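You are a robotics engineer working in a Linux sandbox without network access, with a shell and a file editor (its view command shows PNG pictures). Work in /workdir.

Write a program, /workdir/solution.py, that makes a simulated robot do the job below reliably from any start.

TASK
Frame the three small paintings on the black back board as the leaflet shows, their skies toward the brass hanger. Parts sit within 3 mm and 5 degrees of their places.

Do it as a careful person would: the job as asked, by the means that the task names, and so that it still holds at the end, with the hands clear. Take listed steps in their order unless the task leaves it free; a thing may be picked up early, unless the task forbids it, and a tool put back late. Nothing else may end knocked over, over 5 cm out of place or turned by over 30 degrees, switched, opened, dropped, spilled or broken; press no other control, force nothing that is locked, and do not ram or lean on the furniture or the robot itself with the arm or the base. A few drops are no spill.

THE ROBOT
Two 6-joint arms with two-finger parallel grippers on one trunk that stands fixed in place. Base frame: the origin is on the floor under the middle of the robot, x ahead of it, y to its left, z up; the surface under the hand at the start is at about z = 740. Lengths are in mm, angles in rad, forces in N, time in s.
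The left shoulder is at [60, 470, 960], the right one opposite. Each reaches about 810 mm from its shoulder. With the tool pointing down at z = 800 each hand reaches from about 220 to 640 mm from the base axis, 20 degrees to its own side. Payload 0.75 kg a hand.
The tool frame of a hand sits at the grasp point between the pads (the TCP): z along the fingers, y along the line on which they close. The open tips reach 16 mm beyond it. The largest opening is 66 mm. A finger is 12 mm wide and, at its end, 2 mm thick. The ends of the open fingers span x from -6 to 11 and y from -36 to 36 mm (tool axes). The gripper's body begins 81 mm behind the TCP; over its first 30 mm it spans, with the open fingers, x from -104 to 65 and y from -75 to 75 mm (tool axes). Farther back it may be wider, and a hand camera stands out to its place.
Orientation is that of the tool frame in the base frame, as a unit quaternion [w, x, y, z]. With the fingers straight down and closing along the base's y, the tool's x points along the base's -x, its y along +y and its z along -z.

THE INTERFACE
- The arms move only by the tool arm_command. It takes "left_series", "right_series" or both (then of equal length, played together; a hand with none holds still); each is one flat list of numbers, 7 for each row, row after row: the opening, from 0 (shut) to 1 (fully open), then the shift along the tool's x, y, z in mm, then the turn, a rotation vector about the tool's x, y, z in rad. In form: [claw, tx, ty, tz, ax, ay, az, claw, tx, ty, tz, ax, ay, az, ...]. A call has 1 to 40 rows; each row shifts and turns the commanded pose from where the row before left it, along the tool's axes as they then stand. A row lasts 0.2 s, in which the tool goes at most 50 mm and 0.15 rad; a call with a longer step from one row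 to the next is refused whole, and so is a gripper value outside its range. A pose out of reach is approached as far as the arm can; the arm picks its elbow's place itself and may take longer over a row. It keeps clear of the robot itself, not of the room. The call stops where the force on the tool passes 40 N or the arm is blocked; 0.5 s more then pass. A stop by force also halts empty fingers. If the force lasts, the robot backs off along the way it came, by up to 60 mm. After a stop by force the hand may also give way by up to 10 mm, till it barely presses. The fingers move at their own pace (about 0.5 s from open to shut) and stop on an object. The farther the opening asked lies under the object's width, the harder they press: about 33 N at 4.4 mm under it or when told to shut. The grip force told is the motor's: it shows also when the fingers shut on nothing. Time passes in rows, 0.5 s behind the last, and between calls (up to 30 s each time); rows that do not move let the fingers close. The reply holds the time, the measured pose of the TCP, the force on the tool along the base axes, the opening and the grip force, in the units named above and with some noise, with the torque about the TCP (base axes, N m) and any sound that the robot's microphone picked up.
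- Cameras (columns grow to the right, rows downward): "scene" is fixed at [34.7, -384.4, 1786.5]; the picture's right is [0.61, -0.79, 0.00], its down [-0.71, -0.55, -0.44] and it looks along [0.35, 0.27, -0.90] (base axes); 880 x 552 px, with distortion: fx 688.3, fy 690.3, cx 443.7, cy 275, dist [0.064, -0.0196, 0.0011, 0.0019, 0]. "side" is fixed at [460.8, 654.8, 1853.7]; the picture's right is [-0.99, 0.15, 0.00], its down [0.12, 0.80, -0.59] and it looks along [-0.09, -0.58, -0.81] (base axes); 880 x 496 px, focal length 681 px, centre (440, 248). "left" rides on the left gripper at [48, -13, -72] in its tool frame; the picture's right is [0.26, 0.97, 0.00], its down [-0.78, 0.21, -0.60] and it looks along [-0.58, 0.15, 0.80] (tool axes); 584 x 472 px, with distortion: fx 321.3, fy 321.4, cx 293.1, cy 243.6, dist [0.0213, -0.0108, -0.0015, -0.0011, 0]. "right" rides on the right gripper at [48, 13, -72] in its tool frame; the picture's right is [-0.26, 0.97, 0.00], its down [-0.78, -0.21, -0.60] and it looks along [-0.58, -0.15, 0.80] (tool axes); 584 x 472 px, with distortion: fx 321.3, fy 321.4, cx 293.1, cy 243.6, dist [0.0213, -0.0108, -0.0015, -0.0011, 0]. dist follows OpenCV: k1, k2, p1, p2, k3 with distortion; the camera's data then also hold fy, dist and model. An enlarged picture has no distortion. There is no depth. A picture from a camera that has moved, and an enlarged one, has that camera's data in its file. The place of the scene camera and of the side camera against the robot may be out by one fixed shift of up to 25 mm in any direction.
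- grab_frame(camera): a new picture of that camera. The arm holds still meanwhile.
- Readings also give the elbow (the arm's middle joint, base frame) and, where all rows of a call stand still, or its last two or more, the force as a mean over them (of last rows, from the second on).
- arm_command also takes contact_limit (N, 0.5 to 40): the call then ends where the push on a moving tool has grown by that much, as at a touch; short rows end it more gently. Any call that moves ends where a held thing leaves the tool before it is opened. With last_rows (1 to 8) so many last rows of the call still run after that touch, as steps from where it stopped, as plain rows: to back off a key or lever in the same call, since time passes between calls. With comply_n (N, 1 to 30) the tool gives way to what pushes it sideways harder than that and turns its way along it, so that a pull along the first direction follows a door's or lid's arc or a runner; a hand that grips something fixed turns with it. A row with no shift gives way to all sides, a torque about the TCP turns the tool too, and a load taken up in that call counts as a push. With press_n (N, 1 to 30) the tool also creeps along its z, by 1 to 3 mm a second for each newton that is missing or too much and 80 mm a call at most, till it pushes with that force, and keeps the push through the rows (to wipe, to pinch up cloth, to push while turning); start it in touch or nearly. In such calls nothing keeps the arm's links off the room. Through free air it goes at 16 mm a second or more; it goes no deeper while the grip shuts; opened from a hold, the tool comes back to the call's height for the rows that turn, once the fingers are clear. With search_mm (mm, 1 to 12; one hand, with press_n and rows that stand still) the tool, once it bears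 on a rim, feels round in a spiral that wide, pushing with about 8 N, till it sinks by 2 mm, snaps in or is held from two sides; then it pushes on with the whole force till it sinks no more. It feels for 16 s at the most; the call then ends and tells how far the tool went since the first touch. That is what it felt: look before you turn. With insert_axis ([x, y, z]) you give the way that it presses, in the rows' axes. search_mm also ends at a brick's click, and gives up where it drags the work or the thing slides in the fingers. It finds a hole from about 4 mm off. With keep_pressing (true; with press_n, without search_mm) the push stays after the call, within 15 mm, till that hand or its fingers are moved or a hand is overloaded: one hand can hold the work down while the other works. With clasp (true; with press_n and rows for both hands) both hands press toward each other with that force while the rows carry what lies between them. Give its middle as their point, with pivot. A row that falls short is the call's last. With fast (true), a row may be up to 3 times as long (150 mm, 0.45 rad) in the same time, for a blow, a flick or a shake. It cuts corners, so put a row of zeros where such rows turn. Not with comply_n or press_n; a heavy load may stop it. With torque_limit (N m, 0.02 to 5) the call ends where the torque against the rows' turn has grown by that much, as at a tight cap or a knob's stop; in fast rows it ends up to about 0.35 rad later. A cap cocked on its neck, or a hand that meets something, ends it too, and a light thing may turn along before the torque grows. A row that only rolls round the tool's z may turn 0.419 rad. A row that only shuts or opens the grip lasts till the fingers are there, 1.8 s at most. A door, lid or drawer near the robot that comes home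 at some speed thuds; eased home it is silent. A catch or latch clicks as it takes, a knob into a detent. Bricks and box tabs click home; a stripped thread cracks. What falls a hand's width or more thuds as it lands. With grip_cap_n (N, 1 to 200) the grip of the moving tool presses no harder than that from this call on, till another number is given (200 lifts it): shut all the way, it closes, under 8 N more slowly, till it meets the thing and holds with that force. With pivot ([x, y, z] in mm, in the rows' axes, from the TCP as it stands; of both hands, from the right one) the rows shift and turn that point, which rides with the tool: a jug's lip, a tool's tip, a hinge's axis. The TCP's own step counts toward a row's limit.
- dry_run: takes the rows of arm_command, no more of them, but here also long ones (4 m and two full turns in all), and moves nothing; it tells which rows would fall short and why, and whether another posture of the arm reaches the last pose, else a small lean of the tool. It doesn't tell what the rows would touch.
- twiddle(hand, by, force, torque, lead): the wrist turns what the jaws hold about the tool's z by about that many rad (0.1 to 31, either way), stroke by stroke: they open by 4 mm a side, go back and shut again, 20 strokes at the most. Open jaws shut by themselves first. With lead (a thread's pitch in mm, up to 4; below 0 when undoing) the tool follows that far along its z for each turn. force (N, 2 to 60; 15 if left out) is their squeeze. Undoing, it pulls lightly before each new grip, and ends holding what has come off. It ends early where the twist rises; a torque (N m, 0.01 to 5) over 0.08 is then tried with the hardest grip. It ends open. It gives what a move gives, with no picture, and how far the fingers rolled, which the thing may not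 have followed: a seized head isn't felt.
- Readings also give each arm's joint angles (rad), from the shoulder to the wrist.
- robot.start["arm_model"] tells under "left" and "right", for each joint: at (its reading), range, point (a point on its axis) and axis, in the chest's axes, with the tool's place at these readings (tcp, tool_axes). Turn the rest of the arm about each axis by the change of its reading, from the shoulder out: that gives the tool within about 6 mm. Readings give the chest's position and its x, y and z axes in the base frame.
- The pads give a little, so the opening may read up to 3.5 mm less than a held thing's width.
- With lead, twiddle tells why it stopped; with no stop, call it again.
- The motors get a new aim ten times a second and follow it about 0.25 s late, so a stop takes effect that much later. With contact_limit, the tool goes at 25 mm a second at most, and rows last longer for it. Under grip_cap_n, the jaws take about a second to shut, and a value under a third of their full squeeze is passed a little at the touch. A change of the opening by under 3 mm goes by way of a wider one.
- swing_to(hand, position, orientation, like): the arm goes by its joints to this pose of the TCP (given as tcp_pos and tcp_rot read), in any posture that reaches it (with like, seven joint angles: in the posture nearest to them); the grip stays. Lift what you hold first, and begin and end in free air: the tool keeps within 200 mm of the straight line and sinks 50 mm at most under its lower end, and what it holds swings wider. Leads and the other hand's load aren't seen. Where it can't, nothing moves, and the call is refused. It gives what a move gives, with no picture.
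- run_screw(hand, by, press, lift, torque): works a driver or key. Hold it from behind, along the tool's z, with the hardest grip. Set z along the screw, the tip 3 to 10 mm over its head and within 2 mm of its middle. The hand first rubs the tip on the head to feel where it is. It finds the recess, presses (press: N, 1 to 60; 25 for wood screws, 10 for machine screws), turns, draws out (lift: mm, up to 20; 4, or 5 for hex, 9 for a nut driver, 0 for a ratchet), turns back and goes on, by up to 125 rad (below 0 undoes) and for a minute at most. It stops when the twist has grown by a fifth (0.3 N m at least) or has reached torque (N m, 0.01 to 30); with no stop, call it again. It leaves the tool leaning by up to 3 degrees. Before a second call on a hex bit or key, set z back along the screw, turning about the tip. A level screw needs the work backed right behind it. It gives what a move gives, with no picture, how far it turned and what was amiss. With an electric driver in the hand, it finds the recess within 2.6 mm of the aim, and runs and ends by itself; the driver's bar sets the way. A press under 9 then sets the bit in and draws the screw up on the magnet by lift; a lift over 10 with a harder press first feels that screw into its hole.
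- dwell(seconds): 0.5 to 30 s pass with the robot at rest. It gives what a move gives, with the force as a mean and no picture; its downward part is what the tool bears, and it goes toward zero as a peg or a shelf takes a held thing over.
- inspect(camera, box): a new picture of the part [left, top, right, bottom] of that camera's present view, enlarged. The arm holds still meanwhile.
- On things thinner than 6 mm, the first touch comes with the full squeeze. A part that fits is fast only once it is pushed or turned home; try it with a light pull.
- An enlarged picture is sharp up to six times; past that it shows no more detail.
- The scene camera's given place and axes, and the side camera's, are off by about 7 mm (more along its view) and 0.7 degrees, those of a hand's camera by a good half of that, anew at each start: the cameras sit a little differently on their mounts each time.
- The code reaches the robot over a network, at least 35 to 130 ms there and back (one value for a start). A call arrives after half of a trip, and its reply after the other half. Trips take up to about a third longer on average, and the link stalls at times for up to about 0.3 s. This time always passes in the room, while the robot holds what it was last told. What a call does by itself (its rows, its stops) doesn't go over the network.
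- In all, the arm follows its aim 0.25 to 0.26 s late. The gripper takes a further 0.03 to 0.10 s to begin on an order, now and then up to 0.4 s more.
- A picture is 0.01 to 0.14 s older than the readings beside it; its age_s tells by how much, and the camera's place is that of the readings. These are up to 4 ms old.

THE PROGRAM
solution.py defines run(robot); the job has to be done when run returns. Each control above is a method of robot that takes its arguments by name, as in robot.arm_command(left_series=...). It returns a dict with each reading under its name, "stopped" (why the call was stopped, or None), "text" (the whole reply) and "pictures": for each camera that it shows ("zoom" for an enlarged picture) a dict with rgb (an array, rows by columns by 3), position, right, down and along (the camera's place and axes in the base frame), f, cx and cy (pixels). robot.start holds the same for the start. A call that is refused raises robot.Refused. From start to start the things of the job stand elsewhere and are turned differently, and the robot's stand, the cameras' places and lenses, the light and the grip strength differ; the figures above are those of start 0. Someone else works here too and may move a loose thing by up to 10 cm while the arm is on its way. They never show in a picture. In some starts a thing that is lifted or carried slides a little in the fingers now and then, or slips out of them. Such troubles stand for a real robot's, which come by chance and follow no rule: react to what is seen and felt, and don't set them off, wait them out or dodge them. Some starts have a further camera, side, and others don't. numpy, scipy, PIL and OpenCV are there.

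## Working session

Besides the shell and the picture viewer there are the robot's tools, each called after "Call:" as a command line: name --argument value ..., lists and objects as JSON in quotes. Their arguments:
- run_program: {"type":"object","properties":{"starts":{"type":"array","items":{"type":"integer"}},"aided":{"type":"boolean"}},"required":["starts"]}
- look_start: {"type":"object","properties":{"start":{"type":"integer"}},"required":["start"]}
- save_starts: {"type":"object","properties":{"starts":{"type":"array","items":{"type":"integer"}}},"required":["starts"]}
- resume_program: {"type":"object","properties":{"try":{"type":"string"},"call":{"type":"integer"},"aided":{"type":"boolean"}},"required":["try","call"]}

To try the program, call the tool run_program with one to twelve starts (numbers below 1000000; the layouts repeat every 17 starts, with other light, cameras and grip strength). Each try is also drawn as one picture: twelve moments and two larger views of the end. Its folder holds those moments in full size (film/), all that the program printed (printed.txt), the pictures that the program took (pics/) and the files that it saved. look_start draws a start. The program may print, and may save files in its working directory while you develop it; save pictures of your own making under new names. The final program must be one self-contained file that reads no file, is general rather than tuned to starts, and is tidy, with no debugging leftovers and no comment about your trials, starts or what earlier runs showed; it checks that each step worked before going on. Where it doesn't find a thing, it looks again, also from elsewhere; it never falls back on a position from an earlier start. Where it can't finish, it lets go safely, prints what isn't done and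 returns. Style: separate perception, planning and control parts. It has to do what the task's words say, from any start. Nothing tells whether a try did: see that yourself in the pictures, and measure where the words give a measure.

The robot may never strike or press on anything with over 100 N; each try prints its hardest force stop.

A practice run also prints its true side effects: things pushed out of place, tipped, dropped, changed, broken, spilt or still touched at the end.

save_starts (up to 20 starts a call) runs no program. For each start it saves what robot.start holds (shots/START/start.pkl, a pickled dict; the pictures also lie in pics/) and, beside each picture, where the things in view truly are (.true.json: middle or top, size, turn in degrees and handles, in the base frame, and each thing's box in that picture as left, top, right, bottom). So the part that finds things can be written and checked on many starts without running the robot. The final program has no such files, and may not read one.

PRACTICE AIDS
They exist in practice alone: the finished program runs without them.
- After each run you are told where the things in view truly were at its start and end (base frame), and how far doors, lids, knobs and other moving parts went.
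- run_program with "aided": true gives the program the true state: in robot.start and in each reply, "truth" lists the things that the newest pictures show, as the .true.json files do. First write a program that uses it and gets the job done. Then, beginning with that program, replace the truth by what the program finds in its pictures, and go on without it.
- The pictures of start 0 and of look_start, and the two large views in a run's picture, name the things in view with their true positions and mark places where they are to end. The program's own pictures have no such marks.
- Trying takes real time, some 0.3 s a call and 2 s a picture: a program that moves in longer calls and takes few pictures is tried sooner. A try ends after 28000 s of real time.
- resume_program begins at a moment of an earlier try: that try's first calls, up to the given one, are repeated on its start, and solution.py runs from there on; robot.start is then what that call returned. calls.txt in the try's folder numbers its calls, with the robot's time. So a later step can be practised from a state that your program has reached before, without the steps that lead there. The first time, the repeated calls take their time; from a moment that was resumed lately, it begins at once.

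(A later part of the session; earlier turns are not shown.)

```bash
cd /workdir && cat src/50_plan.py
```

```text
# ======================================================================================================
# Planning
# ======================================================================================================

REACH = 594.0
PLATFORM_FRONT, PLATFORM_TOP = 178.0, 844.0
FINGERS_DOWN = np.diag([-1.0, 1, -1])
FINGER_END = np.array([(-2.4, 0, FINGER_TIP), (7.6, 0, FINGER_TIP)])
FINGER_ROOM = ((-10, 10, 6), (2, 10, 6), (14, 10, 6), (-6, 3, 13), (11, 3, 13))
HAND_OUTLINE = np.array([(x, sign * y, z) for sign in (1, -1) for x, y, z in (
    (-108, 26, -81), (-108, 26, -130), (-35, 72, -81), (35, 72, -81), (68, 34, -60), (0, 50, -200))], float)
TIPPING_ANGLE = deg(54)
TRANSFER_COST = 3.0
DEAD_END = 3 * TRANSFER_COST


class Grasps:
    """Ways to take a thing across its width: tool poses in the thing's frame, and what each one costs."""

    def __init__(self, width, centres, offsets, tip_height, leans=(0, 10, 18, 25, 31)):
        self.width, self.opening = width, min(66.0, width + 16)
        tools, costs = [], []
        signed = sorted({sign * lean for lean in leans for sign in (1, -1)})
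        for centre, offset, lean, flip in itertools.product(centres, offsets, deg(signed), (0, np.pi)):
            turn = rot("z", flip) @ FINGERS_DOWN @ rot("y", lean)
            middle = turn @ (2.6, 0, 9.0)
            tools.append(centre @ pose((offset - middle[0], 0, tip_height - (FINGER_END @ turn[2]).min()), turn))
            costs.append(2.0 * (lean / deg(30)) ** 2 + 0.4 * abs(lean) / deg(30) + 0.8 * (offset / max(offsets)) ** 2)
        self.tools, self.costs = np.array(tools), np.array(costs)


GRASPS = {kind: Grasps(54, [np.eye(4)], (-22, -11, 0, 11, 22), 4.5) for kind in PAINTINGS}
GRASPS[LONG] = Grasps(22, [np.eye(4)], (-44, -22, 0, 22, 44), 4.5, (0, 10, 18, 25))
GRASPS[SHORT] = Grasps(22, [np.eye(4)], (-30, -15, 0, 15, 30), 4.5, (0, 10, 18, 25))
GRASPS.update({kind: Grasps(2 * kind.half[1], [np.eye(4)], (-30, -15, 0, 15, 30), 10, (0, 10, 18, 25))
               for kind in LONG.rolled + SHORT.rolled})
GRASPS[BOARD] = Grasps(39.3, [place for _, place in STEPS[0]], (-24, 0, 24), 0.5, (0, 12, 22, 30))


def outline_of(kind, spacing=24.0):
    """Points around a kind's foot."""
    corners = corners_of(kind)
    sides = [np.linspace(a, b, int(np.ceil(np.linalg.norm(b - a) / spacing)), endpoint=False)
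             for a, b in zip(corners, np.roll(corners, -1, 0))]
    if kind is BOARD:
        sides.append([(-14, kind.bounds[1], 0), (14, kind.bounds[1], 0)])
    return np.concatenate(sides)


def gap_between(kind, poses, other_kind, other_pose):
    """The distance between the feet of a kind at many poses and another at one pose; zero if they overlap."""
    relative = inverse(other_pose) @ poses
    return np.minimum(box_distance(apply(relative, outline_of(kind)), other_kind.half).min(-1),
                      box_distance(apply(inverse(relative), outline_of(other_kind)), kind.half).min(-1))


def distance_between(start, end):
    return np.linalg.norm(end[..., :2, 3] - start[..., :2, 3], axis=-1)


def turn_between(start, end):
    return wrap(yaw_of(end) - yaw_of(start))


def blend(start, end, share):
    """Level poses part of the way from start to end."""
    place = start[..., :3, 3] + share * (end[..., :3, 3] - start[..., :3, 3])
    return pose(place, rot("z", yaw_of(start) + share * turn_between(start, end)))


def tipped(kind, share):
    """A kind's pose in its own frame when it is tipped over its +y edge by a share of the full angle."""
    edge = (0, kind.half[1], 0)
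    return pose(edge, rot("x", -share * TIPPING_ANGLE)) @ inverse(pose(edge))


def within_reach(side, tool, reach=REACH - 6):
    """The pose, drawn level toward the shoulder as far as the arm needs."""
    wrist = wrist_of(side, tool)
    excess = 1 - np.sqrt(reach ** 2 - wrist[2] ** 2) / np.hypot(*wrist[:2])
    return pose(-max(excess, 0) * wrist * (1, 1, 0)) @ tool


def nearer_side(at):
    return "left" if at[1, 3] > 0 else "right"


def facing_away(side, point, lean, turn=0.0):
    """The axes of a tool at a point, with its camera toward the shoulder; a negative lean points it outward."""
    away = np.arctan2(*(np.asarray(point)[:2] - SHOULDER[side][:2])[::-1])
    return rot("z", away + turn) @ FINGERS_DOWN @ rot("y", lean)


def gaze(side, point, distance, lean=0.0, turn=0.0):
    """A tool pose from which the hand's camera sees a point of the table."""
    axes = facing_away(side, point, lean, turn)
    sight = CAMERA_MOUNT[side][:3, 3] + distance * rot("y", -deg(20))[:, 2]
    return within_reach(side, pose((point[0], point[1], TABLE) - axes @ sight, axes), 570)


def eased(count):
    return (1 - np.cos(np.pi * np.arange(1, count + 1) / count)) / 2


def path_between(side, start, end, pace=22.0):
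    """Tool poses from start to end, with the wrist on a straight line and the hand turning about the vertical."""
    turn = turn_between(*(tool @ pose(rotation=FINGERS_DOWN) for tool in (start, end)))
    wrists = [wrist_of(side, tool) + SHOULDER[side] for tool in (start, end)]
    length, paths = np.linalg.norm(wrists[1] - wrists[0]), []
    for angle in (turn, turn - np.copysign(2 * np.pi, turn)):
        rest = Rotation.from_matrix((rot("z", angle) @ start[:3, :3]).T @ end[:3, :3]).as_rotvec()
        shares = eased(int(np.ceil(max(length / pace, np.hypot(angle, np.linalg.norm(rest)) / 0.07, 1.5))))
        turns = rot("z", shares * angle) @ start[:3, :3] @ Rotation.from_rotvec(shares[:, None] * rest).as_matrix()
        paths.append(pose(wrists[0] + shares[:, None] * (wrists[1] - wrists[0]) + HAND * turns[:, :, 2], turns))
    return min(paths, key=lambda path: np.abs(np.diff(joints_for(side, np.r_[start[None], path])[:, 5])).max())


class Move:
    """With one hand and one grasp, bring a thing to a place on the board, or to a spot to lie or be tipped over.

    The grasp is the tool's pose in the thing's frame, and the width is what the fingers close on.
    A width of zero means that the shut fingers press on the thing and draw it along.
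    """

    def __init__(self, cost, thing, side, grasp, width, place=None, spot=None, tip=False):
        self.cost, self.thing, self.side, self.grasp, self.width = cost, thing, side, grasp, width
        self.place, self.spot, self.tip = place, spot, tip


def best_grasp(cost, thing, costs, **goal):
    """The move with the cheapest of the costs, which are given for each hand and grasp."""
    grasps, (side, index) = GRASPS[thing.kind], np.unravel_index(costs.argmin(), costs.shape)
    return Move(cost, thing, SIDES[side], grasps.tools[index], grasps.width, **goal)


def cheapest(moves):
    return min((move for move in moves if move and np.isfinite(move.cost)), key=lambda move: move.cost, default=None)


class Planner:
    """Chooses where the board is to lie, and which hand brings each part there in what way."""

    def __init__(self, world, table):
        self.world, self.table = world, table
        self.failures, self.blocked = [], []

    # ----- what a pose costs -----

    def crowding(self, points):
        """How far sets of points reach into the robot's platform or into unknown things."""
        platform = np.minimum(PLATFORM_FRONT + 8 - points[..., 0], PLATFORM_TOP + 8 - points[..., 2])
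        return np.maximum(platform, self.table.intrusion(points)).max(-1)

    def strain(self, side, tools, margin=0.0):
        """The cost of having the tool at these poses; inf where it can't be, with a margin for errors."""
        stretch = np.linalg.norm(wrist_of(side, tools), axis=-1) + margin
        cost = np.full(stretch.shape, np.inf)
        near = (stretch < REACH) & (stretch > 230)
        crowding, joints = self.crowding(apply(tools[near], HAND_OUTLINE)), joints_for(side, tools[near])
        usable = (np.abs(joints[:, 3:] - (0, 1.2, 0)) < (1.3, 0.9, 2.85 - margin / 100)).all(1) & (crowding < 25)
        cost[near] = np.where(usable, (np.maximum(stretch[near] - 555, 0) / 36) ** 2 + crowding / 5, np.inf)
        return cost

    def strains(self, kind, poses, margin=0.0):
        """The strain for each pose of a thing, each hand and each grasp."""
        tools = poses[..., None, :, :] @ GRASPS[kind].tools
        return np.stack([self.strain(side, tools, margin) for side in SIDES], -2)

    @staticmethod
    def grasp_distances(kind, grasp):
        relative = inverse(grasp) @ GRASPS[kind].tools
        return np.linalg.norm(relative[:, :3, 3], axis=1) + 60 * Rotation.from_matrix(relative[:, :3, :3]).magnitude()

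    def grasp_costs(self, thing):
        """What each hand and grasp costs on a thing; those that have failed, and their like, are dearer."""
        costs = np.tile(GRASPS[thing.kind].costs, (len(SIDES), 1))
        for move in self.failures:
            if move.thing is thing:
                costs[SIDES.index(move.side)] += 0.8 * np.exp(-self.grasp_distances(thing.kind, move.grasp) / 25)
        return costs

    def pick_costs(self, thing):
        """The cost of taking a thing where it lies, for each hand and grasp. A held thing keeps its grasp."""
        world, grasps = self.world, GRASPS[thing.kind]
        if thing.holder:
            cost = np.full((len(SIDES), len(grasps.costs)), np.inf)
            grasp = self.grasp_distances(thing.kind, inverse(world.in_hand(thing))).argmin()
            cost[SIDES.index(thing.holder), grasp] = 0
            return cost
        at = world.pose_of(thing)
        cost = self.grasp_costs(thing) + self.strains(thing.kind, at)
        if thing is not world.board:
            points = apply(at @ grasps.tools, [(x, sign * (grasps.opening / 2 + y), z)
                                               for sign in (1, -1) for x, y, z in FINGER_ROOM])
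            cost += np.clip(world.heights(points, thing) - points[..., 2], 0, 3).max(1)
        return cost

    def route(self, side, start, end, load=np.zeros((0, 3))):
        """Tool poses from start to end; the hand turns where it and its load (points in its frame) have room."""
        wrists = [wrist_of(side, tool) + SHOULDER[side] for tool in (start, end)]
        routes = [path_between(side, start, end)]
        for x, share in itertools.product((300, 360, 420, 480), (0, 0.5, 1)):
            y = (1 - share) * wrists[0][1] + share * wrists[1][1]
            stops = [within_reach(side, pose((x - wrist[0], y - wrist[1], 0)) @ tool)
                     for tool, wrist in zip((start, end), wrists)]
            routes.append(np.concatenate([path_between(side, a, b) for a, b in zip([start] + stops, stops + [end])]))
        points = np.r_[HAND_OUTLINE, load]
        points = np.concatenate([points + shift for shift in ((12, 12, 0), (12, -12, 0), (-12, 12, 0), (-12, -12, 0))])
        return min(routes, key=lambda path: len(path) + 5 * self.crowding(apply(path, points)).max()
                   + 1000 * max(np.abs(joints_for(side, path)[:, 5]).max() - 2.9, 0))

    # ----- the table and the board -----

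    def neighbours(self, thing):
        return [other for other in self.world.things if other is not thing and other.loose]

    def open_places(self):
        """For each of the leaflet's steps, the kinds and places that are still empty."""
        steps = [[(kind, place) for kind, place in step if not any(place is part.place for part in self.world.seated)]
                 for step in STEPS]
        return [step for step in steps if step]

    def places_for(self, kind):
        return [place for step in self.open_places() for wanted, place in step if wanted is kind]

    def spots(self, kind, spacing, turns):
        """Level poses at which a kind lies wholly on the free table."""
        x, y, yaw = np.meshgrid(np.arange(240, 640, spacing), np.arange(-560, 400, spacing),
                                np.arange(turns) * 2 * np.pi / turns)
        poses = flat_pose(x.ravel(), y.ravel(), TABLE, yaw.ravel())
        return poses[self.table.room(apply(poses, outline_of(kind))).min(-1) > (10 if kind is BOARD else 22)]

    def meets(self, thing, ends, other):
        """Whether a thing, slid to each of these poses, would run into another one or end close to it."""
        start, at = self.world.pose_of(thing), self.world.pose_of(other)
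        gaps = [gap_between(thing.kind, blend(start, ends, share), other.kind, at) for share in np.linspace(0.2, 1, 5)]
        return (np.min(gaps, 0) < 8) | (gaps[-1] < 16)

    def handover_cost(self, kind, boards):
        """For each pose of the board, the cost of the best spot beside it that both hands reach."""
        spots = self.spots(kind, 25, 16)
        spots = spots[(np.abs(spots[:, 1, 3]) < 200) & (yaw_of(spots) > -0.1) & (yaw_of(spots) < 3)]
        costs = (self.strains(kind, spots, 6) + GRASPS[kind].costs).min(-1).sum(-1)
        best = np.full(len(boards), np.inf)
        for index in np.argsort(costs)[:min(np.isfinite(costs).sum(), 400)]:
            unsettled = np.flatnonzero(np.isinf(best))
            best[unsettled[gap_between(BOARD, boards[unsettled], kind, spots[index]) > 30]] = costs[index]
        return best

    def fetch_cost(self, part, put, handover):
        """The cost of bringing a part to a place, in one go or by way of the table, for each pose of the board."""
        pick = self.pick_costs(part)
        first = pick.min(-1)
        if np.isinf(first.min()):
            first[SIDES.index(nearer_side(self.world.pose_of(part)))] = TRANSFER_COST
        first = np.minimum(first, first.min() + handover[:, None])
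        relayed = TRANSFER_COST + 1 + (first + (put + GRASPS[part.kind].costs).min(-1)).min(-1)
        return np.minimum((pick + put).min((-1, -2)), relayed)

    def job_cost(self, boards, margin):
        """For each pose of the board, the cost of bringing all missing parts."""
        total = np.zeros(len(boards))
        for kind in filter(self.places_for, (*PAINTINGS, LONG, SHORT)):
            puts = [self.strains(kind, boards @ place, margin) for place in self.places_for(kind)]
            handover = np.minimum(self.handover_cost(kind, boards), 4 * TRANSFER_COST)
            parts = [part for part in self.world.parts if part.kind is kind and part.place is None]
            total += np.min([sum(self.fetch_cost(part, put, handover) if part.known else put.min((-1, -2))
                                 for part, put in zip(order, puts)) for order in itertools.permutations(parts)], 0)
        return total

    def board_move(self, forced=False):
        """The drag that makes the rest of the job cheapest; None if the board lies well enough and none is forced."""
        world, board = self.world, self.world.board
        start, ends = world.pose_of(board), self.spots(BOARD, 20, 24)
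        ends = ends[(distance_between(start, ends) < 260) & (np.abs(turn_between(start, ends)) < deg(100))]
        drags = self.strains(BOARD, start) + self.grasp_costs(board) + self.strains(BOARD, ends, 4)
        drags += self.strains(BOARD, blend(start, ends, 0.5)) / 9
        cost = TRANSFER_COST + 0.6 * drags.min((-1, -2))
        cost += distance_between(start, ends) / 150 + np.abs(turn_between(start, ends)) / deg(90)
        for part in self.neighbours(board):
            cost += (TRANSFER_COST + 1) * self.meets(board, ends, part)
        usable = np.flatnonzero((cost < 18) & (distance_between(start, ends) > 15))
        if len(usable) == 0:
            return None
        cost = cost[usable] + self.job_cost(ends[usable], 8)
        if not cost.min() < (np.inf if forced else self.job_cost(start[None], 0)[0]):
            return None
        best = usable[cost.argmin()]
        move = best_grasp(cost.min(), board, drags[best], spot=ends[best])
        for part in world.seated:
            if part.kind in PAINTINGS and abs(part.place[0, 3] - move.grasp[0, 3]) < 1:
                move.grasp, move.width = raised(move.grasp, 4), GRASPS[part.kind].width
        return move

    # ----- the parts -----

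    def is_free(self, part, kind, spots, board):
        """Whether a kind at each spot keeps clear of a part's neighbours, and of the board on its way to a pose."""
        world = self.world
        taken = [(other.kind, world.pose_of(other)) for other in self.neighbours(part)] + self.blocked
        taken += [(BOARD, blend(world.pose_of(world.board), board, share)) for share in (0.33, 0.67, 1)]
        return np.min([gap_between(kind, spots, *other) for other in taken], 0) > 24

    def tipping_costs(self, part):
        """Spots for tipping a rolled moulding over, and what that costs there with each hand and grasp.

        The slanted hand needs a strip of free table beside the moulding, about as long as a short one.
        """
        kind, board, spots = part.kind, self.world.pose_of(self.world.board), self.spots(part.kind, 25, 16)
        for strip, shift in ((kind, 0), (SHORT, 40), (SHORT, 80), (SHORT, 125)):
            beside = spots @ pose((0, shift, 0))
            on_table = self.table.room(apply(beside, outline_of(strip))).min(-1) > 20
            spots = spots[on_table & self.is_free(part, strip, beside, board)]
        tilted = spots @ tipped(kind, 1)
        stages = (spots, spots @ tipped(kind, 0.5), tilted, raised(tilted @ pose((0, 0, 50)), 70))
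        leaning = np.abs(GRASPS[kind].tools[:, 2, 0]) > np.sin(deg(11))
        return spots, sum(self.strains(kind, stage, 10) for stage in stages) + np.where(leaning, np.inf, 0)

    def roll_back(self, part):
        """The move that tips a rolled moulding a quarter turn toward upright."""
        spots, costs = self.tipping_costs(part)
        return self.nearest(part, spots, self.pick_costs(part) + costs, TRANSFER_COST, tip=True)

    def lay_aside(self, part, board, dead_end=np.inf):
        """The move to a free spot from which the part can best go on: to its place on a board at this pose, or
        to be tipped over. A spot from which it can't in one move costs as much more as the dead end says.
        """
        kind, spots = part.kind, self.spots(part.kind, 25, 16)
        spots = spots[self.is_free(part, kind, spots, board)]
        there = self.strains(kind, spots, 6)
        if kind is kind.upright:
            put = np.min([self.strains(kind, board @ place) for place in self.places_for(kind)], 0)
        else:
            put = self.tipping_costs(part)[1].min(0, initial=np.inf)
        onward = (there + GRASPS[kind].costs + np.minimum(put, dead_end)).min((-1, -2), keepdims=True)
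        return self.nearest(part, spots, self.pick_costs(part) + there + onward, 2 * TRANSFER_COST)

    def nearest(self, part, spots, costs, base, tip=False):
        """The cheapest move to a spot, given the costs for each spot, hand and grasp; a short way is preferred."""
        at = self.world.pose_of(part)
        cost = costs.min((-1, -2)) + distance_between(at, spots) / 500 + np.abs(turn_between(at, spots)) / 8
        if cost.min(initial=np.inf) < np.inf:
            return best_grasp(base + cost.min(), part, costs[cost.argmin()], spot=spots[cost.argmin()], tip=tip)
        return None

    def pull(self, part):
        """The move that draws a part, which is too far away to be taken, toward the nearer shoulder."""
        at = self.world.pose_of(part)
        side = nearer_side(at)
        toward = apply(inverse(at), SHOULDER[side])
        along = np.clip(90 * toward[0] / np.hypot(*toward[:2]), -0.45 * part.kind.half[0], 0.45 * part.kind.half[0])
        touch = apply(at, (along, 0, part.kind.height))
        for lean in deg(np.arange(-15, -41, -5)):
            axes = facing_away(side, touch, lean)
            tool = pose(touch - axes @ FINGER_END[1], axes)
            if self.strain(side, tool[None], 12)[0] < 2:
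                break
        else:
            return None
        heading = np.arctan2(*(SHOULDER[side] - touch)[1::-1]) + deg(np.arange(-60, 61, 15))
        shifts = pose(np.concatenate([length * np.c_[np.cos(heading), np.sin(heading), 0 * heading]
                                      for length in range(50, 171, 20)]))
        ends = shifts @ flattened(at, TABLE)
        cost = (self.strains(part.kind, ends, 20) + GRASPS[part.kind].costs).min((-1, -2))
        cost += self.strain(side, shifts @ tool) + distance_between(at, ends) / 100
        cost += np.maximum(15 - self.table.room(apply(ends, outline_of(part.kind))).min(-1), 0)
        for other in self.neighbours(part):
            cost += 4 * self.meets(part, ends, other)
        best = cost.argmin()
        return cheapest([Move(3 * TRANSFER_COST + cost[best], part, side, inverse(at) @ tool, 0, spot=ends[best])])

    def part_move(self, parts):
        """The cheapest move of one of these parts toward a place of the leaflet's present step, or None."""
        world = self.world
        board, moves = world.pose_of(world.board), []
        for part, (kind, place) in itertools.product(parts, self.open_places()[0]):
            if part.kind is kind:
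                direct = TRANSFER_COST + self.pick_costs(part) + self.strains(kind, board @ place)
                direct -= TRANSFER_COST * (world.misfit(part, place) < 40)
                moves.append(best_grasp(direct.min(), part, direct, place=place))
        if all(move.cost > 2 * TRANSFER_COST for move in moves):
            for part in parts:
                moves.append(self.lay_aside(part, board) if self.pick_costs(part).min() < np.inf else self.pull(part))
        return cheapest(moves)

    def leaflet_move(self):
        """The next move of the leaflet's present step; it may be one that brings the board to a better pose."""
        world = self.world
        due = [part for part in world.parts if part.loose and part.kind in dict(self.open_places()[0])]
        if not due:
            return None
        move = None if world.seated else self.board_move()
        move = move or self.part_move(due) or self.board_move(forced=True)
        if move and move.thing is world.board:
            in_the_way = [part for part in self.neighbours(world.board) if self.meets(world.board, move.spot, part)]
            return next(filter(None, (self.lay_aside(part, move.spot, DEAD_END) for part in in_the_way)), move)
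        return move

    def options(self):
        """Moves, or None in their stead, by urgency. Parts that have fallen come first, from the top down."""
        world = self.world
        for part in sorted(filter(world.perched, world.parts), key=lambda part: -world.pose_of(part)[2, 3]):
            yield self.part_move([part]) or self.lay_aside(part, world.pose_of(world.board), DEAD_END)
        rolled = [part for part in world.parts if part.loose and part.kind is not part.kind.upright]
        yield from map(self.roll_back, rolled)
        yield self.leaflet_move()
        yield self.part_move(rolled)

    def next_move(self):
        """What to do next, or None if nothing helps."""
        return next(filter(None, self.options()), None)
```

```bash
cd /workdir && cat src/40_world.py src/45_eyes.py
```

```text
# ======================================================================================================
# Perception: the belief about arms, cameras and things
# ======================================================================================================

FIXED_CAMERAS = ("scene", "side")
JOINT_ERROR = np.array([0.02, 0.015, 0.015, 0.045, 0.025, 0.07])
WOBBLE = spread(0.5, 0.12)
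LIES_FLAT = spread((1.5, 1.5, 0.15), (0.05, 0.05, 1.5))
SLID_IN_HAND = spread((6, 0.7, 4), (1.5, 4, 1))
MOVED_FLAT = spread((60, 60, 0.15), (0.05, 0.05, 30))
MOVED_ANYHOW = spread((60, 60, 15), (15, 15, 30))


def corners_of(kind, z=0.0):
    return ring(rectangle(-kind.half[0], kind.half[0], -kind.half[1], kind.half[1]), z)


class Thing:
    """A thing is lost, lies loose, is held by a hand, or sits at a place on the board."""

    def __init__(self, kind):
        self.kind, self.known, self.holder, self.place = kind, False, None, None
        self.seen_before = False

    @property
    def loose(self):
        return self.known and self.holder is None and self.place is None


class World:
    """A Kalman filter over the arms' joint errors, the cameras' true places and the things' poses.

    Each entry has six numbers. The wobble is what an arm's joint errors leave unexplained near its present
    posture. A held thing's pose is kept in the frame of that hand's camera.
    """

    def __init__(self):
        self.board = Thing(BOARD)
        self.parts = [Thing(kind) for step in STEPS for kind, _ in step]
        self.things = [self.board] + self.parts
        keys = self.things + list(itertools.product(("joints", "wobble"), SIDES)) + list(SIDES + FIXED_CAMERAS)
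        self.rows = {key: slice(6 * i, 6 * i + 6) for i, key in enumerate(keys)}
        self.value = {key: np.eye(4) for key in keys}
        self.covariance = np.eye(6 * len(keys))
        self.read_joints, self.opening = {}, {}
        for side in SIDES:
            self.reset(("joints", side), np.zeros(6), np.diag(JOINT_ERROR ** 2))
            self.reset(("wobble", side), np.eye(4), WOBBLE)
            self.reset(side, CAMERA_MOUNT[side], spread(3.5, 0.3))
        for name in FIXED_CAMERAS:
            self.reset(name, np.eye(4), spread(16, 0.7))

    @property
    def lost(self):
        return [thing for thing in self.things if not thing.known]

    @property
    def seated(self):
        return [part for part in self.parts if part.place is not None]

    def reset(self, key, value, covariance):
        rows = self.rows[key]
        self.covariance[rows], self.covariance[:, rows] = 0, 0
        self.value[key], self.covariance[rows, rows] = value, covariance

    def loosen(self, key, covariance):
        self.covariance[self.rows[key], self.rows[key]] += covariance

    def note_reading(self, side, joints, opening):
        """Take in an arm's reading; its wobble is forgotten as it moves."""
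        key = ("wobble", side)
        kept = np.exp(-np.abs(joints - self.read_joints.get(side, joints)).max() / 0.2)
        self.covariance[self.rows[key]] *= kept
        self.covariance[:, self.rows[key]] *= kept
        self.loosen(key, (1 - kept ** 2) * WOBBLE)
        self.value[key] = nudged(np.eye(4), kept * difference(np.eye(4), self.value[key]))
        self.read_joints[side], self.opening[side] = joints, opening

    def tool(self, side):
        return forward(side, self.read_joints[side] + self.value["joints", side]) @ self.value["wobble", side]

    def joints_to_read(self, side, tool):
        """What an arm's joints read when its tool truly is at a pose."""
        return joints_for(side, tool @ inverse(self.value["wobble", side])) - self.value["joints", side]

    def camera(self, picture):
        return (self.tool(picture.name) if picture.name in SIDES else picture.told) @ self.value[picture.name]

    def in_hand(self, thing):
        return self.value[thing.holder] @ self.value[thing]

    def pose_of(self, thing):
        if thing.holder:
            return self.tool(thing.holder) @ self.in_hand(thing)
        return self.value[thing] if thing.place is None else self.value[self.board] @ thing.place

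    def misfit(self, part, place):
        """How far a part's corners lie from where they belong, at the most."""
        corners, at = corners_of(part.kind), inverse(self.pose_of(self.board) @ place) @ self.pose_of(part)
        return np.linalg.norm(apply(at, corners) - corners, axis=1).max()

    def perched(self, part):
        """Whether a loose part rests on something other than the table."""
        return part.loose and apply(self.pose_of(part), corners_of(part.kind))[:, 2].max() > TABLE + 6

    def heights(self, points, but):
        """The height of whatever lies at these points, leaving out one thing."""
        bodies = [Body(thing.kind.solids, FROM_ABOVE @ self.pose_of(thing))
                  for thing in self.things if thing.known and not thing.holder and thing is not but]
        rays = apply(FROM_ABOVE, points.reshape(-1, 3))
        return np.maximum(FROM_ABOVE[2, 3] - cast_rays(bodies, rays / rays[:, 2:])[0], TABLE).reshape(points.shape[:-1])

    def resting(self, part, guess, eye):
        """How a part rests on the other things if, from the eye, it seems to lie on the table at the guess."""
        half, sight, at = part.kind.half - 2, eye - guess[:3, 3], guess
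        foot = plane_points(np.eye(4), *(np.linspace(-h, h, int(h / 2)) for h in half)).reshape(-1, 3)
        for _ in range(3):
            under = self.heights(apply(flattened(at, TABLE), foot), part) - TABLE
            *slope, height = linprog((0, 0, 1), -np.c_[foot[:, :2], np.ones(len(foot))], -under,
                                     bounds=((-0.5, 0.5), (-0.4, 0.4), (0, None))).x
            at = pose(sight * height / sight[2]) @ guess @ pose(rotation=rot("y", -slope[0]) @ rot("x", slope[1]))
        return at

    def lay(self, thing, at, covariance):
        thing.known, thing.seen_before, thing.holder, thing.place = True, True, None, None
        self.reset(thing, at, covariance)

    def hold(self, thing, side, in_hand, covariance):
        thing.known, thing.holder, thing.place = True, side, None
        self.reset(thing, inverse(self.value[side]) @ in_hand, covariance)

    def expect(self, picture, thing):
        """The thing's pose in the picture's camera, and how a step of that pose follows from the entries."""
        name, camera = picture.name, self.camera(picture)
        at = inverse(camera) @ self.pose_of(thing)
        slope = np.zeros((6, len(self.covariance)))
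        slope[:, self.rows[thing]] = np.eye(6)
        if thing.holder != name:
            slope[:, self.rows[name]] = -adjoint(inverse(at))
            if name in SIDES:
                by_tool = -adjoint(inverse(self.value[name] @ at))
                slope[:, self.rows["wobble", name]] = by_tool
                slope[:, self.rows["joints", name]] = by_tool @ tool_jacobian(
                    name, self.read_joints[name] + self.value["joints", name])
        return at, slope

    def doubt(self, picture, thing):
        slope = self.expect(picture, thing)[1]
        return slope @ self.covariance @ slope.T

    def surprise(self, picture, thing, fit):
        """The squared number of standard deviations between a fit and what was expected."""
        miss = difference(self.expect(picture, thing)[0], fit.at)
        return miss @ np.linalg.solve(np.eye(6) + fit.trust @ self.doubt(picture, thing), fit.trust @ miss)

    def absorb(self, expectation, fit):
        """Update all entries by a fit; the expectation is a function that gives a pose and its slope."""
        before, change = dict(self.value), np.zeros(len(self.covariance))
        for _ in range(3):
            at, slope = expectation()
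            shared = self.covariance @ slope.T
            gain = shared @ np.linalg.inv(np.eye(6) + fit.trust @ slope @ shared)
            change = gain @ (fit.trust @ (difference(at, fit.at) + slope @ change) + fit.pull)
            for key, rows in self.rows.items():
                old = before[key]
                self.value[key] = old + change[rows] if old.ndim == 1 else nudged(old, change[rows])
        self.covariance -= gain @ fit.trust @ shared.T
        self.covariance = (self.covariance + self.covariance.T) / 2

WORK_AREA = (212, 830, -760, 540)
SEATED_WITHIN = 1.3


def area_around(point, half):
    return point[0] - half, point[0] + half, point[1] - half, point[1] + half


class Eyes:
    """Takes pictures, fits the things' shapes to them and passes what it finds on to the world."""

    def __init__(self, robot, world):
        self.robot, self.world = robot, world
        self.gains = {name: np.ones(3) for name in SIDES + FIXED_CAMERAS}
        self.fixed = [name for name in FIXED_CAMERAS if name in robot.start["pictures"]]
        self.tool_in_camera = {}
        for side in SIDES:
            picture = self.prepare(Picture(side, robot.start["pictures"][side]))
            self.tool_in_camera[side] = inverse(picture.told) @ forward(side, world.read_joints[side])
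            self.calibrate(picture)

    def take(self, name):
        """A new picture. That of a hand also tells where the arm has come to rest since its last reading."""
        world, picture = self.world, Picture(name, self.robot.grab_frame(camera=name)["pictures"][name])
        if name in SIDES:
            tool = picture.told @ self.tool_in_camera[name]
            world.note_reading(name, sharpened(name, world.read_joints[name], tool), world.opening[name])
        return self.prepare(picture)

    def prepare(self, picture):
        gains = table_gains(picture, self.world.camera(picture), list(self.bodies(picture).values()))
        if gains is not None:
            self.gains[picture.name] = gains
        picture.balance(self.gains[picture.name])
        return picture

    def zoom(self, picture, points):
        """An enlarged picture of some points given in the camera's frame; the same picture if they lie outside."""
        pixels = picture.distort(picture.project(points))
        size = np.array([picture.width, picture.height])
        half = size * min(max((np.ptp(pixels, axis=0) / size).max(), 1 / 6), 1) / 2
        middle = np.clip((pixels.min(0) + pixels.max(0)) / 2, half, size - half)
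        box = [float(value) for value in np.r_[np.ceil(middle - half), np.floor(middle + half)]]
        zoom = Picture(picture.name, self.robot.inspect(camera=picture.name, box=box)["pictures"]["zoom"])
        zoom.balance(self.gains[picture.name])
        return zoom

    def close_up(self, picture, kind, at, margin):
        """A picture fit for measuring a kind at a pose: a fixed camera's is enlarged, a hand's is good as it is."""
        if picture.name in SIDES:
            return picture
        x, y = kind.bounds + margin
        return self.zoom(picture, apply(at, ring(rectangle(-x, x, -y, y), 10)))

    def bodies(self, picture):
        """All known things in the camera's frame, and the fingers of the hand that bears the camera."""
        world, back = self.world, inverse(self.world.camera(picture))
        bodies = {thing: Body(thing.kind.solids, back @ world.pose_of(thing), thing.holder is not None)
                  for thing in world.things if thing.known}
        if picture.name in SIDES:
            bodies[picture.name] = Body(fingers(world.opening[picture.name]), inverse(world.value[picture.name]), True)
        return bodies

    def load_of(self, thing):
        return self.world.seated if thing is self.world.board else []

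    def others(self, picture, thing):
        return [body for key, body in self.bodies(picture).items() if key not in [thing] + self.load_of(thing)]

    def fit(self, picture, thing, kind, at, covariance):
        """Fit a thing, with what sits on it, from a starting pose. The fit also gets a likeness and a share in view."""
        own = [Body(kind.solids, at)] + [Body(part.kind.solids, at @ part.place) for part in self.load_of(thing)]
        everything = own + self.others(picture, thing)
        fit = fit_bodies(picture, everything, list(range(len(own))), at, covariance)
        fit.kind, (fit.likeness, fit.in_view) = kind, likeness(picture, everything, 0, kind)
        return fit

    def accept(self, picture, thing, fit):
        """Take in a fit. If it is too surprising, the thing rather than the camera is held to have moved."""
        world = self.world
        for movement in (SLID_IN_HAND if thing.holder else MOVED_FLAT, MOVED_ANYHOW):
            if world.surprise(picture, thing, fit) > 36:
                world.loosen(thing, movement)
        world.absorb(lambda: world.expect(picture, thing), fit)

    def best_fit(self, picture, thing, at, covariances):
        """Fit with wider and wider covariances till the edges agree. Returns the best fit, or None if all are poor."""
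        fits = []
        for covariance in covariances:
            fits.append(self.fit(picture, thing, thing.kind, at, covariance))
            if fits[-1].support > 0.7 and fits[-1].weakest > 0.6:
                break
        fit = max(fits, key=lambda fit: fit.support + 0.3 * fit.weakest - 0.04 * fits.index(fit))
        least = 0.5 if fit.likeness < 0.55 else 0.35 if thing.loose and thing is not self.world.board else 0
        return fit if fit.support > 0.6 and fit.count > 12 and fit.weakest > least else None

    def track(self, picture, thing, widths=(spread(0.7, 0.5), spread((7, 7, 2), (2, 2, 4)))):
        """Refine a thing's pose where it is expected. Returns whether the picture shows it there."""
        at, doubt = self.world.expect(picture, thing)[0], self.world.doubt(picture, thing)
        fit = self.best_fit(picture, thing, at, [2 * doubt + width for width in widths])
        if fit:
            self.accept(picture, thing, fit)
        return fit is not None

    def in_view(self, picture, thing):
        """The share of a thing that the picture should show."""
        bodies = self.bodies(picture)
        return likeness(picture, list(bodies.values()), list(bodies).index(thing), thing.kind)[1]

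    def identify(self, picture, thing, at, covariance):
        """The best fit near a pose, either way round. A thing that has been seen before may have rolled over since."""
        upright, fits = thing.kind.upright, []
        for kind in [upright] + upright.rolled * thing.seen_before:
            if not any(fit.support > 0.9 and fit.weakest > 0.8 and fit.likeness > 0.75 for fit in fits[:2]):
                fits += [self.fit(picture, thing, kind, at @ flat_pose(0, 0, 0, flip), covariance) for flip in (0, np.pi)]
        return max(fits, key=lambda fit: fit.support * fit.weakest * fit.likeness * (2 + gilding(picture, fit.samples)))

    def find(self, picture, thing, area=WORK_AREA):
        """Search a picture for a thing. Returns whether it is found."""
        world, camera, upright = self.world, self.world.camera(picture), thing.kind.upright
        load = [(part.kind, part.place) for part in self.load_of(thing)]
        guesses = [guess for guess in candidates(picture, camera, upright, load, area, self.others(picture, thing))
                   if not self.is_double(thing, guess)]
        for guess in guesses[:6]:
            rest = guess if thing is world.board else world.resting(thing, guess, camera[:3, 3])
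            perched, at = rest[2, 3] > TABLE + 1, inverse(camera) @ rest
            close = self.close_up(picture, upright, at, 25)
            tilt = (12, 3) if perched else (0.8, 0.8) if picture.name in FIXED_CAMERAS else (2, 2)
            fit = self.identify(close, thing, at, spread((5, 5, 8), (*tilt, 2.5)))
            found, shown = camera @ fit.at, fit.in_view > 0.7 or fit.count > 120
            support, weakest = (0.65, 0.6) if fit.kind is upright else (0.8, 0.7)
            agrees = fit.support > support and fit.weakest > weakest and fit.likeness > 0.55 and fit.count > 12
            if shown and agrees and not self.is_double(thing, found):
                thing.kind = fit.kind
                if perched:
                    world.lay(thing, found, spread((30, 30, 6), (12, 4, 10)))
                elif not thing.known or abs(wrap(yaw_of(found) - yaw_of(world.pose_of(thing)))) > deg(20):
                    world.lay(thing, flattened(found, TABLE), MOVED_FLAT)
                self.accept(close, thing, fit)
                return True
        return False

    def is_double(self, thing, guess):
        """Whether a guess for a moulding lies along another moulding that is known already."""
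        for other in self.world.parts:
            if other.known and other is not thing and {thing.kind.upright, other.kind.upright} <= {LONG, SHORT}:
                relative = inverse(self.world.pose_of(other)) @ guess
                if abs(relative[1, 0]) < 0.2 and box_distance(relative[:3, 3], other.kind.half) < 4:
                    return True
        return False

    def check_seat(self, picture, part):
        """Measure a part against its place. If it does not sit there, it counts as loose from now on."""
        world = self.world
        wanted = world.expect(picture, world.board)[0] @ part.place
        fit = self.best_fit(picture, part, wanted, (spread((1, 1, 1.5), (1, 0.7, 0.5)), spread(4, (8, 4, 3))))
        if fit and fit.apparent_shift(wanted) < SEATED_WITHIN:
            return True
        world.lay(part, world.pose_of(part), spread(4, (8, 4, 3)))
        if fit:
            self.accept(picture, part, fit)
        return False

    def review(self, picture):
        """Check all things in a picture that should show them, and search it for those that are lost."""
        world = self.world
        for thing in [thing for thing in world.things if thing.loose]:
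            close = self.close_up(picture, thing.kind, world.expect(picture, thing)[0], 25)
            thing.known = self.track(close, thing)
            if thing is world.board and thing.known:
                for part in world.seated:
                    self.check_seat(close, part)
        self.seek(picture)

    def seek(self, picture, area=WORK_AREA):
        """Search for all lost things; each one that is found makes the search for the others easier."""
        while any([self.find(picture, thing, area) for thing in self.world.lost]):
            pass

    def calibrate(self, picture):
        """Find where a hand's camera truly sits from the outline of the fingers in its picture."""
        world, side = self.world, picture.name
        solids, at = fingers(world.opening[side]), inverse(world.value[side])
        edges = EdgeSamples(picture, [Body(solids, at)], [0], 1.0)
        inward = cast_rays([Body(solids, at)], picture.rays(edges.pixels + edges.normal))[1][:, 0] == 0
        outward, wedge = edges.normal * np.where(inward, -1, 1)[:, None], edges.solid < 2
        shift = np.zeros(3)
        for step, gap in ((2.0, 6), (0.7, 2.5)):
            shifts = shift + step * np.array(list(itertools.product(range(-6, 7), repeat=3)))
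            pixels = picture.project(apply(at, edges.local[wedge] + shifts[:, None]))
            outer, inner = (picture.sample(pixels + sign * gap * outward[wedge]).mean(-1) for sign in (1, -1))
            contrast = np.tanh(3 * (outer - inner) / (outer + inner + 10)) * picture.contains(pixels, gap)
            shift = shifts[contrast.sum(1).argmax()]
        at = at @ pose(shift)
        fit = fit_bodies(picture, [Body(solids[:2], at), Body(solids[2:], at)], [0], at, spread(1.0, 0.3))
        fit.weaken(spread(0.5, 0.5))

        def expectation():
            slope = np.zeros((6, len(world.covariance)))
            slope[:, world.rows[side]] = -adjoint(world.value[side])
            return inverse(world.value[side]), slope

        if fit.support > 0.6:
            world.absorb(expectation, fit)
        return fit.support > 0.6
```

```bash
cd /workdir && cat src/60_control.py
```

```text
# ======================================================================================================
# Control
# ======================================================================================================

FULL_OPENING = 66.0
SAG = np.array([0.0, 0.011, -0.006, 0.0, 0.004, 0.0])
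PLAY = np.array([0.004, 0.015, 0.007, 0.005, 0.005, 0.005])
STIFFNESS = np.array([185e3, 185e3, 185e3, 30e3, 30e3, 10e3])
LEVER = np.array([500.0, 500, 300, 200, 200, 100])
ROW_STEP = np.repeat((27.0, 0.08, 0.13), (3, 3, 6))
DAMPING = 0.15
LIGHT_LAG, FIRM_LAG = 8.0, 14.0


class Trouble(Exception):
    """A step did not go as planned; the things have to be looked at again."""


class Arm:
    """Moves one arm to true poses. Each joint trails its aim by a play that friction causes; the aim leads by it.

    The lag is how far a slow descent has fallen behind its aim: the arm is soft, so a touch shows as lag.
    """

    def __init__(self, robot, world, side):
        self.robot, self.world, self.side = robot, world, side
        self.claw, self.lag = 1.0, 0.0
        self.take_in(robot.start)
        self.aim = self.joints - SAG

    @property
    def tool(self):
        return self.world.tool(self.side)

    @property
    def joints(self):
        return self.world.read_joints[self.side]

    @property
    def opening(self):
        return self.world.opening[self.side]

    def take_in(self, reading):
        self.world.note_reading(self.side, joints_in(reading, self.side), reading[self.side + "_gripper_width"])

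    def send(self, aims):
        """Command a series of joint aims. A stop raises Trouble."""
        path = [self.aim]
        for aim in aims:
            step = np.r_[difference(forward(self.side, path[-1]), forward(self.side, aim)), aim - path[-1]]
            path += list(np.linspace(path[-1], aim, int(np.abs(step / ROW_STEP).max()) + 2)[1:])
        for first in range(0, len(path) - 1, 40):
            piece = path[first:first + 41]
            tools = [forward(self.side, joints) for joints in piece]
            rows = np.ravel([[self.claw, *difference(a, b)] for a, b in zip(tools, tools[1:])])
            reply = self.robot.arm_command(**{self.side + "_series": rows.tolist()})
            self.take_in(reply)
            self.aim = self.joints if reply["stopped"] else piece[-1]
            if reply["stopped"]:
                raise Trouble(f"the {self.side} arm was stopped: {reply['stopped']}")

    def follow(self, tools, free=True):
        """Go through true tool poses. A long move in free air also shows where the aim stands."""
        start = last = self.joints
        lead, aims = np.clip(self.aim + SAG - start, -PLAY, PLAY), []
        for goal in self.world.joints_to_read(self.side, np.asarray(tools)):
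            moving = np.abs(goal - last) * LEVER > 0.3
            lead, last = np.where(moving, np.copysign(PLAY, goal - last), lead), np.where(moving, goal, last)
            aims.append(last - SAG + lead)
        self.lag = 0.0
        self.send(aims)
        if free:
            miss, slack = self.joints - last, np.where(np.abs(last - start) > 0.05, 0.0, PLAY)
            self.aim = self.aim + 0.7 * (miss - np.clip(miss, -slack, slack))

    def travel(self, tool):
        self.follow(path_between(self.side, self.tool, tool))

    def rise(self, height, pace=22.0):
        self.follow(path_between(self.side, self.tool, within_reach(self.side, raised(self.tool, height), REACH + 6), pace))

    def nudge(self, shift, turn):
        """Move the aim by a small shift and turn along the base's axes; a stretched arm rather tilts its hand."""
        back, weights = self.tool[:3, :3].T, np.repeat((3.0, 100.0), 3)
        slope = tool_jacobian(self.side, self.joints + self.world.value["joints", self.side])
        step = np.linalg.lstsq(np.r_[weights[:, None] * slope, np.diag(DAMPING * LEVER)],
                               np.r_[weights * np.r_[back @ shift, back @ turn], np.zeros(6)], rcond=None)[0]
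        self.send([self.aim + step / 2, self.aim + step])

    def creep(self, goal, held=np.eye(4), tolerance=1.0, reach=40.0, steps=30, lag=FIRM_LAG):
        """Bring a frame that rides with the tool down to a goal in small steps, mending its sideways miss on the way.

        Turns are weighed by how far they move a point at the reach. The descent ends early at the given lag.
        """
        for _ in range(steps):
            at = self.tool @ held
            shift, turn = goal[:3, 3] - at[:3, 3], goal[:3, :3] @ difference(at, goal)[3:]
            turn *= reach * np.abs(turn) > tolerance * np.array([2.0, 2.0, 1.0])
            sideways = np.hypot(*shift[:2])
            aligned = sideways < tolerance and not turn[2]
            if shift[2] > -1 or aligned and self.lag > lag - 0.5:
                break
            drop = np.clip(min(0.5 - shift[2], lag - self.lag), 0, 2.5 if aligned else 1.0)
            self.nudge(np.r_[shift[:2] * min(0.7, 1.5 / sideways), -drop], np.clip(0.8 * turn, -0.02, 0.02))
            self.lag = max(self.lag + drop + (self.tool @ held)[2, 3] - at[2, 3], 0)

    def push(self, force):
        """Lead the joints so far that the tool bears down with about this force."""
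        down = self.tool[:3, :3].T @ (0, 0, -force)
        extra = tool_jacobian(self.side, self.joints)[:3].T @ down / STIFFNESS
        lead = np.clip(self.aim + SAG - self.joints, -PLAY, PLAY)
        self.send([self.joints - SAG + np.where(np.abs(extra) > 0.3 * PLAY, np.copysign(PLAY, extra), lead) + extra])

    def relax(self):
        """Take back any push: aim where the arm is."""
        self.send([self.joints - SAG])

    def set_opening(self, opening):
        """Choose the opening that the next move brings with it."""
        self.claw = float(np.clip(opening / FULL_OPENING, 0, 1))

    def grip(self, opening):
        self.set_opening(opening)
        self.send([self.aim] * 2)

    def swing(self, joints):
        """Go by the joints to a posture in free air."""
        count = int(np.ceil(np.abs(joints - self.joints).max() / 0.06)) + 1
        self.send(self.aim + eased(count)[:, None] * (joints - SAG - self.aim))
```

Call:
run_program --starts '[44,45,47,48,49,50]' --aided true

```text
start 44: the program ran to its end; ended at 1016 s after 662 calls; force stops 0; side effects: none; picture: runs/028_start44/film.png
truly, at the start (base frame, mm): back board middle [512.0, -86.0, 750.0], turned -86.0 degrees; forest painting middle [503.0, 112.0, 749.0], turned 79.0 degrees; lake painting middle [443.0, 262.0, 749.0], turned -51.0 degrees; field painting middle [698.0, 190.0, 749.0], turned -66.0 degrees; long frame moulding middle [342.0, -80.0, 751.0], turned -87.0 degrees; long frame moulding middle [559.0, -489.0, 751.0], turned 34.0 degrees; short frame moulding middle [468.0, -288.0, 751.0], turned 9.0 degrees; short frame moulding middle [434.0, -373.0, 751.0], turned 2.0 degrees; leaflet middle [787.0, -101.0, 873.0], turned -96.0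 degrees
truly, at the end (base frame, mm): back board middle [411.0, -68.0, 750.0], turned -4.0 degrees; forest painting middle [341.0, -76.0, 760.0], turned -4.0 degrees; lake painting middle [410.0, -80.0, 760.0], turned -4.0 degrees; field painting middle [480.0, -85.0, 760.0], turned -4.0 degrees; long frame moulding middle [406.0, -153.0, 762.0], turned -4.0 degrees; long frame moulding middle [415.0, -8.0, 762.0], turned 176.0 degrees; short frame moulding middle [289.0, -72.0, 762.0], turned -94.0 degrees; short frame moulding middle [532.0, -89.0, 762.0], turned 86.0 degrees; grooved ledge middle [385.0, -765.0, 748.0], turned -88.0 degrees; square collar middle [475.0, -700.0, 753.0], turned -97.0 degrees; square collar middle [475.0, -765.0, 753.0], turned -83.0 degrees
[263] Setback: the left arm was stopped: stopped in row 3 (left hand): the h
[333] Setback: the right arm was stopped: stopped in row 3 (right hand): the
[469] Setback: the right arm was stopped: stopped in row 1 (right hand): the
[662] The triptych is framed.

start 45: the program ran to its end; ended at 1046 s after 645 calls; force stops 0; side effects: none; picture: runs/028_start45/film.png
truly, at the start (base frame, mm): back board middle [503.0, -124.0, 750.0], turned 15.0 degrees; forest painting middle [416.0, 248.0, 749.0], turned 99.0 degrees; lake painting middle [460.0, 140.0, 749.0], turned 171.0 degrees; field painting middle [569.0, 90.0, 749.0], turned 120.0 degrees; long frame moulding middle [309.0, -44.0, 751.0], turned -96.0 degrees; long frame moulding middle [458.0, -573.0, 751.0], turned -33.0 degrees; short frame moulding middle [454.0, -314.0, 751.0], turned 175.0 degrees; short frame moulding middle [466.0, -444.0, 751.0], turned -14.0 degrees
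truly, at the end (base frame, mm): back board middle [463.0, -154.0, 750.0], turned -13.0 degrees; forest painting middle [392.0, -151.0, 760.0], turned -13.0 degrees; lake painting middle [460.0, -166.0, 760.0], turned -13.0 degrees; field painting middle [529.0, -182.0, 760.0], turned -13.0 degrees; long frame moulding middle [444.0, -238.0, 762.0], turned -13.0 degrees; long frame moulding middle [476.0, -95.0, 762.0], turned 167.0 degrees; short frame moulding middle [341.0, -139.0, 762.0], turned -103.0 degrees; short frame moulding middle [579.0, -194.0, 762.0], turned 77.0 degrees; grooved ledge middle [385.0, -815.0, 748.0], turned -88.0 degrees; square collar middle [475.0, -750.0, 753.0], turned -97.0 degrees
[261] Setback: the left arm was stopped: stopped in row 5 (left hand): the h
[445] Setback: something is in the way of the long moulding.
[645] The triptych is framed.

start 47: the program ran to its end; ended at 769 s after 530 calls; force stops 0; side effects: none; picture: runs/028_start47/film.png
truly, at the start (base frame, mm): back board middle [521.0, -23.0, 750.0], turned -178.0 degrees; forest painting middle [588.0, 179.0, 749.0], turned -2.0 degrees; lake painting middle [421.0, 163.0, 749.0], turned -95.0 degrees; field painting middle [486.0, 288.0, 749.0], turned -168.0 degrees; long frame moulding middle [316.0, -96.0, 751.0], turned 104.0 degrees; long frame moulding middle [439.0, -289.0, 751.0], turned -2.0 degrees; short frame moulding middle [483.0, -199.0, 751.0], turned -177.0 degrees; short frame moulding middle [430.0, -347.0, 751.0], turned 1.0 degrees; leaflet middle [805.0, -99.0, 873.0], turned -86.0 degrees
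truly, at the end (base frame, mm): back board middle [395.0, 87.0, 750.0], turned 107.0 degrees; forest painting middle [427.0, 24.0, 760.0], turned 107.0 degrees; lake painting middle [407.0, 91.0, 760.0], turned 107.0 degrees; field painting middle [387.0, 158.0, 760.0], turned 107.0 degrees; long frame moulding middle [477.0, 113.0, 762.0], turned 107.0 degrees; long frame moulding middle [337.0, 70.0, 762.0], turned -73.0 degrees; short frame moulding middle [443.0, -26.0, 762.0], turned 17.0 degrees; short frame moulding middle [371.0, 208.0, 762.0], turned -163.0 degrees; grooved ledge middle [385.0, -715.0, 748.0], turned -88.0 degrees; square collar middle [475.0, -650.0, 753.0], turned -97.0 degrees; square collar middle [475.0, -715.0, 753.0], turned -83.0 degrees
[530] The triptych is framed.

start 48: the program ran to its end; ended at 936 s after 615 calls; force stops 0; side effects: none; picture: runs/028_start48/film.png
truly, at the start (base frame, mm): back board middle [578.0, -18.0, 750.0], turned -8.0 degrees; forest painting middle [676.0, 188.0, 749.0], turned -24.0 degrees; lake painting middle [549.0, 214.0, 749.0], turned 99.0 degrees; field painting middle [716.0, 349.0, 749.0], turned 22.0 degrees; long frame moulding middle [365.0, -70.0, 751.0], turned -99.0 degrees; long frame moulding middle [480.0, -419.0, 751.0], turned -176.0 degrees; short frame moulding middle [591.0, -231.0, 751.0], turned 30.0 degrees; short frame moulding middle [473.0, -353.0, 751.0], turned 179.0 degrees
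truly, at the end (base frame, mm): back board middle [518.0, -198.0, 750.0], turned -12.0 degrees; forest painting middle [447.0, -196.0, 760.0], turned -12.0 degrees; lake painting middle [516.0, -210.0, 760.0], turned -12.0 degrees; field painting middle [584.0, -225.0, 760.0], turned -12.0 degrees; long frame moulding middle [500.0, -282.0, 762.0], turned -12.0 degrees; long frame moulding middle [531.0, -139.0, 762.0], turned 168.0 degrees; short frame moulding middle [397.0, -185.0, 762.0], turned -102.0 degrees; short frame moulding middle [635.0, -236.0, 762.0], turned 78.0 degrees; grooved ledge middle [435.0, -715.0, 748.0], turned -88.0 degrees
[100] Setback: the lake painting is not where it was seen.
[615] The triptych is framed.

start 49: the program ran to its end; ended at 978 s after 680 calls; force stops 0; side effects: none; picture: runs/028_start49/film.png
truly, at the start (base frame, mm): back board middle [492.0, -38.0, 750.0], turned -75.0 degrees; forest painting middle [539.0, 206.0, 749.0], turned 69.0 degrees; lake painting middle [347.0, 246.0, 749.0], turned -77.0 degrees; field painting middle [498.0, 361.0, 749.0], turned -89.0 degrees; long frame moulding middle [313.0, 1.0, 751.0], turned -80.0 degrees; long frame moulding middle [579.0, -454.0, 751.0], turned -112.0 degrees; short frame moulding middle [385.0, -231.0, 751.0], turned 6.0 degrees; short frame moulding middle [413.0, -320.0, 751.0], turned -6.0 degrees
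truly, at the end (base frame, mm): back board middle [478.0, 26.0, 750.0], turned -105.0 degrees; forest painting middle [484.0, 96.0, 760.0], turned -105.0 degrees; lake painting middle [466.0, 29.0, 760.0], turned -105.0 degrees; field painting middle [447.0, -38.0, 760.0], turned -105.0 degrees; long frame moulding middle [395.0, 48.0, 762.0], turned -105.0 degrees; long frame moulding middle [536.0, 10.0, 762.0], turned 75.0 degrees; short frame moulding middle [498.0, 147.0, 762.0], turned 164.0 degrees; short frame moulding middle [433.0, -89.0, 762.0], turned -15.0 degrees; grooved ledge middle [385.0, -715.0, 748.0], turned -88.0 degrees; square collar middle [475.0, -650.0, 753.0], turned -97.0 degrees; square collar middle [475.0, -715.0, 753.0], turned -83.0 degrees
[33] Setback: the long moulding is not where it was seen.
[462] Setback: something is in the way of the short moulding.
[518] Setback: something is in the way of the short moulding.
[579] Setback: something is in the way of the short moulding.
[623] Setback: the left arm was stopped: stopped in row 1 (left hand): the h
[680] The triptych is framed.

start 50: the program ran to its end; ended at 749 s after 497 calls; force stops 0; side effects: none; picture: runs/028_start50/film.png
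truly, at the start (base frame, mm): back board middle [475.0, -87.0, 750.0], turned -75.0 degrees; forest painting middle [336.0, 161.0, 749.0], turned -104.0 degrees; lake painting middle [344.0, 271.0, 749.0], turned -161.0 degrees; field painting middle [505.0, 286.0, 749.0], turned -47.0 degrees; long frame moulding middle [246.0, -67.0, 751.0], turned 89.0 degrees; long frame moulding middle [405.0, -496.0, 751.0], turned 67.0 degrees; short frame moulding middle [466.0, -297.0, 751.0], turned 3.0 degrees; short frame moulding middle [440.0, -342.0, 751.0], turned 0.0 degrees; leaflet middle [764.0, -31.0, 873.0], turned -88.0 degrees
truly, at the end (base frame, mm): back board middle [441.0, -3.0, 750.0], turned -120.0 degrees; forest painting middle [465.0, 64.0, 760.0], turned -120.0 degrees; lake painting middle [430.0, 3.0, 760.0], turned -120.0 degrees; field painting middle [395.0, -58.0, 760.0], turned -120.0 degrees; long frame moulding middle [493.0, -33.0, 762.0], turned 60.0 degrees; long frame moulding middle [367.0, 39.0, 762.0], turned -120.0 degrees; short frame moulding middle [491.0, 109.0, 762.0], turned 150.0 degrees; short frame moulding middle [370.0, -103.0, 762.0], turned -30.0 degrees; grooved ledge middle [335.0, -765.0, 748.0], turned -88.0 degrees; square collar middle [425.0, -700.0, 753.0], turned -97.0 degrees; easel post middle [525.0, -725.0, 851.0], turned -90.0 degrees; easel post middle [525.0, -795.0, 851.0], turned -90.0 degrees
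[425] Setback: something is in the way of the short moulding.
[497] The triptych is framed.
```

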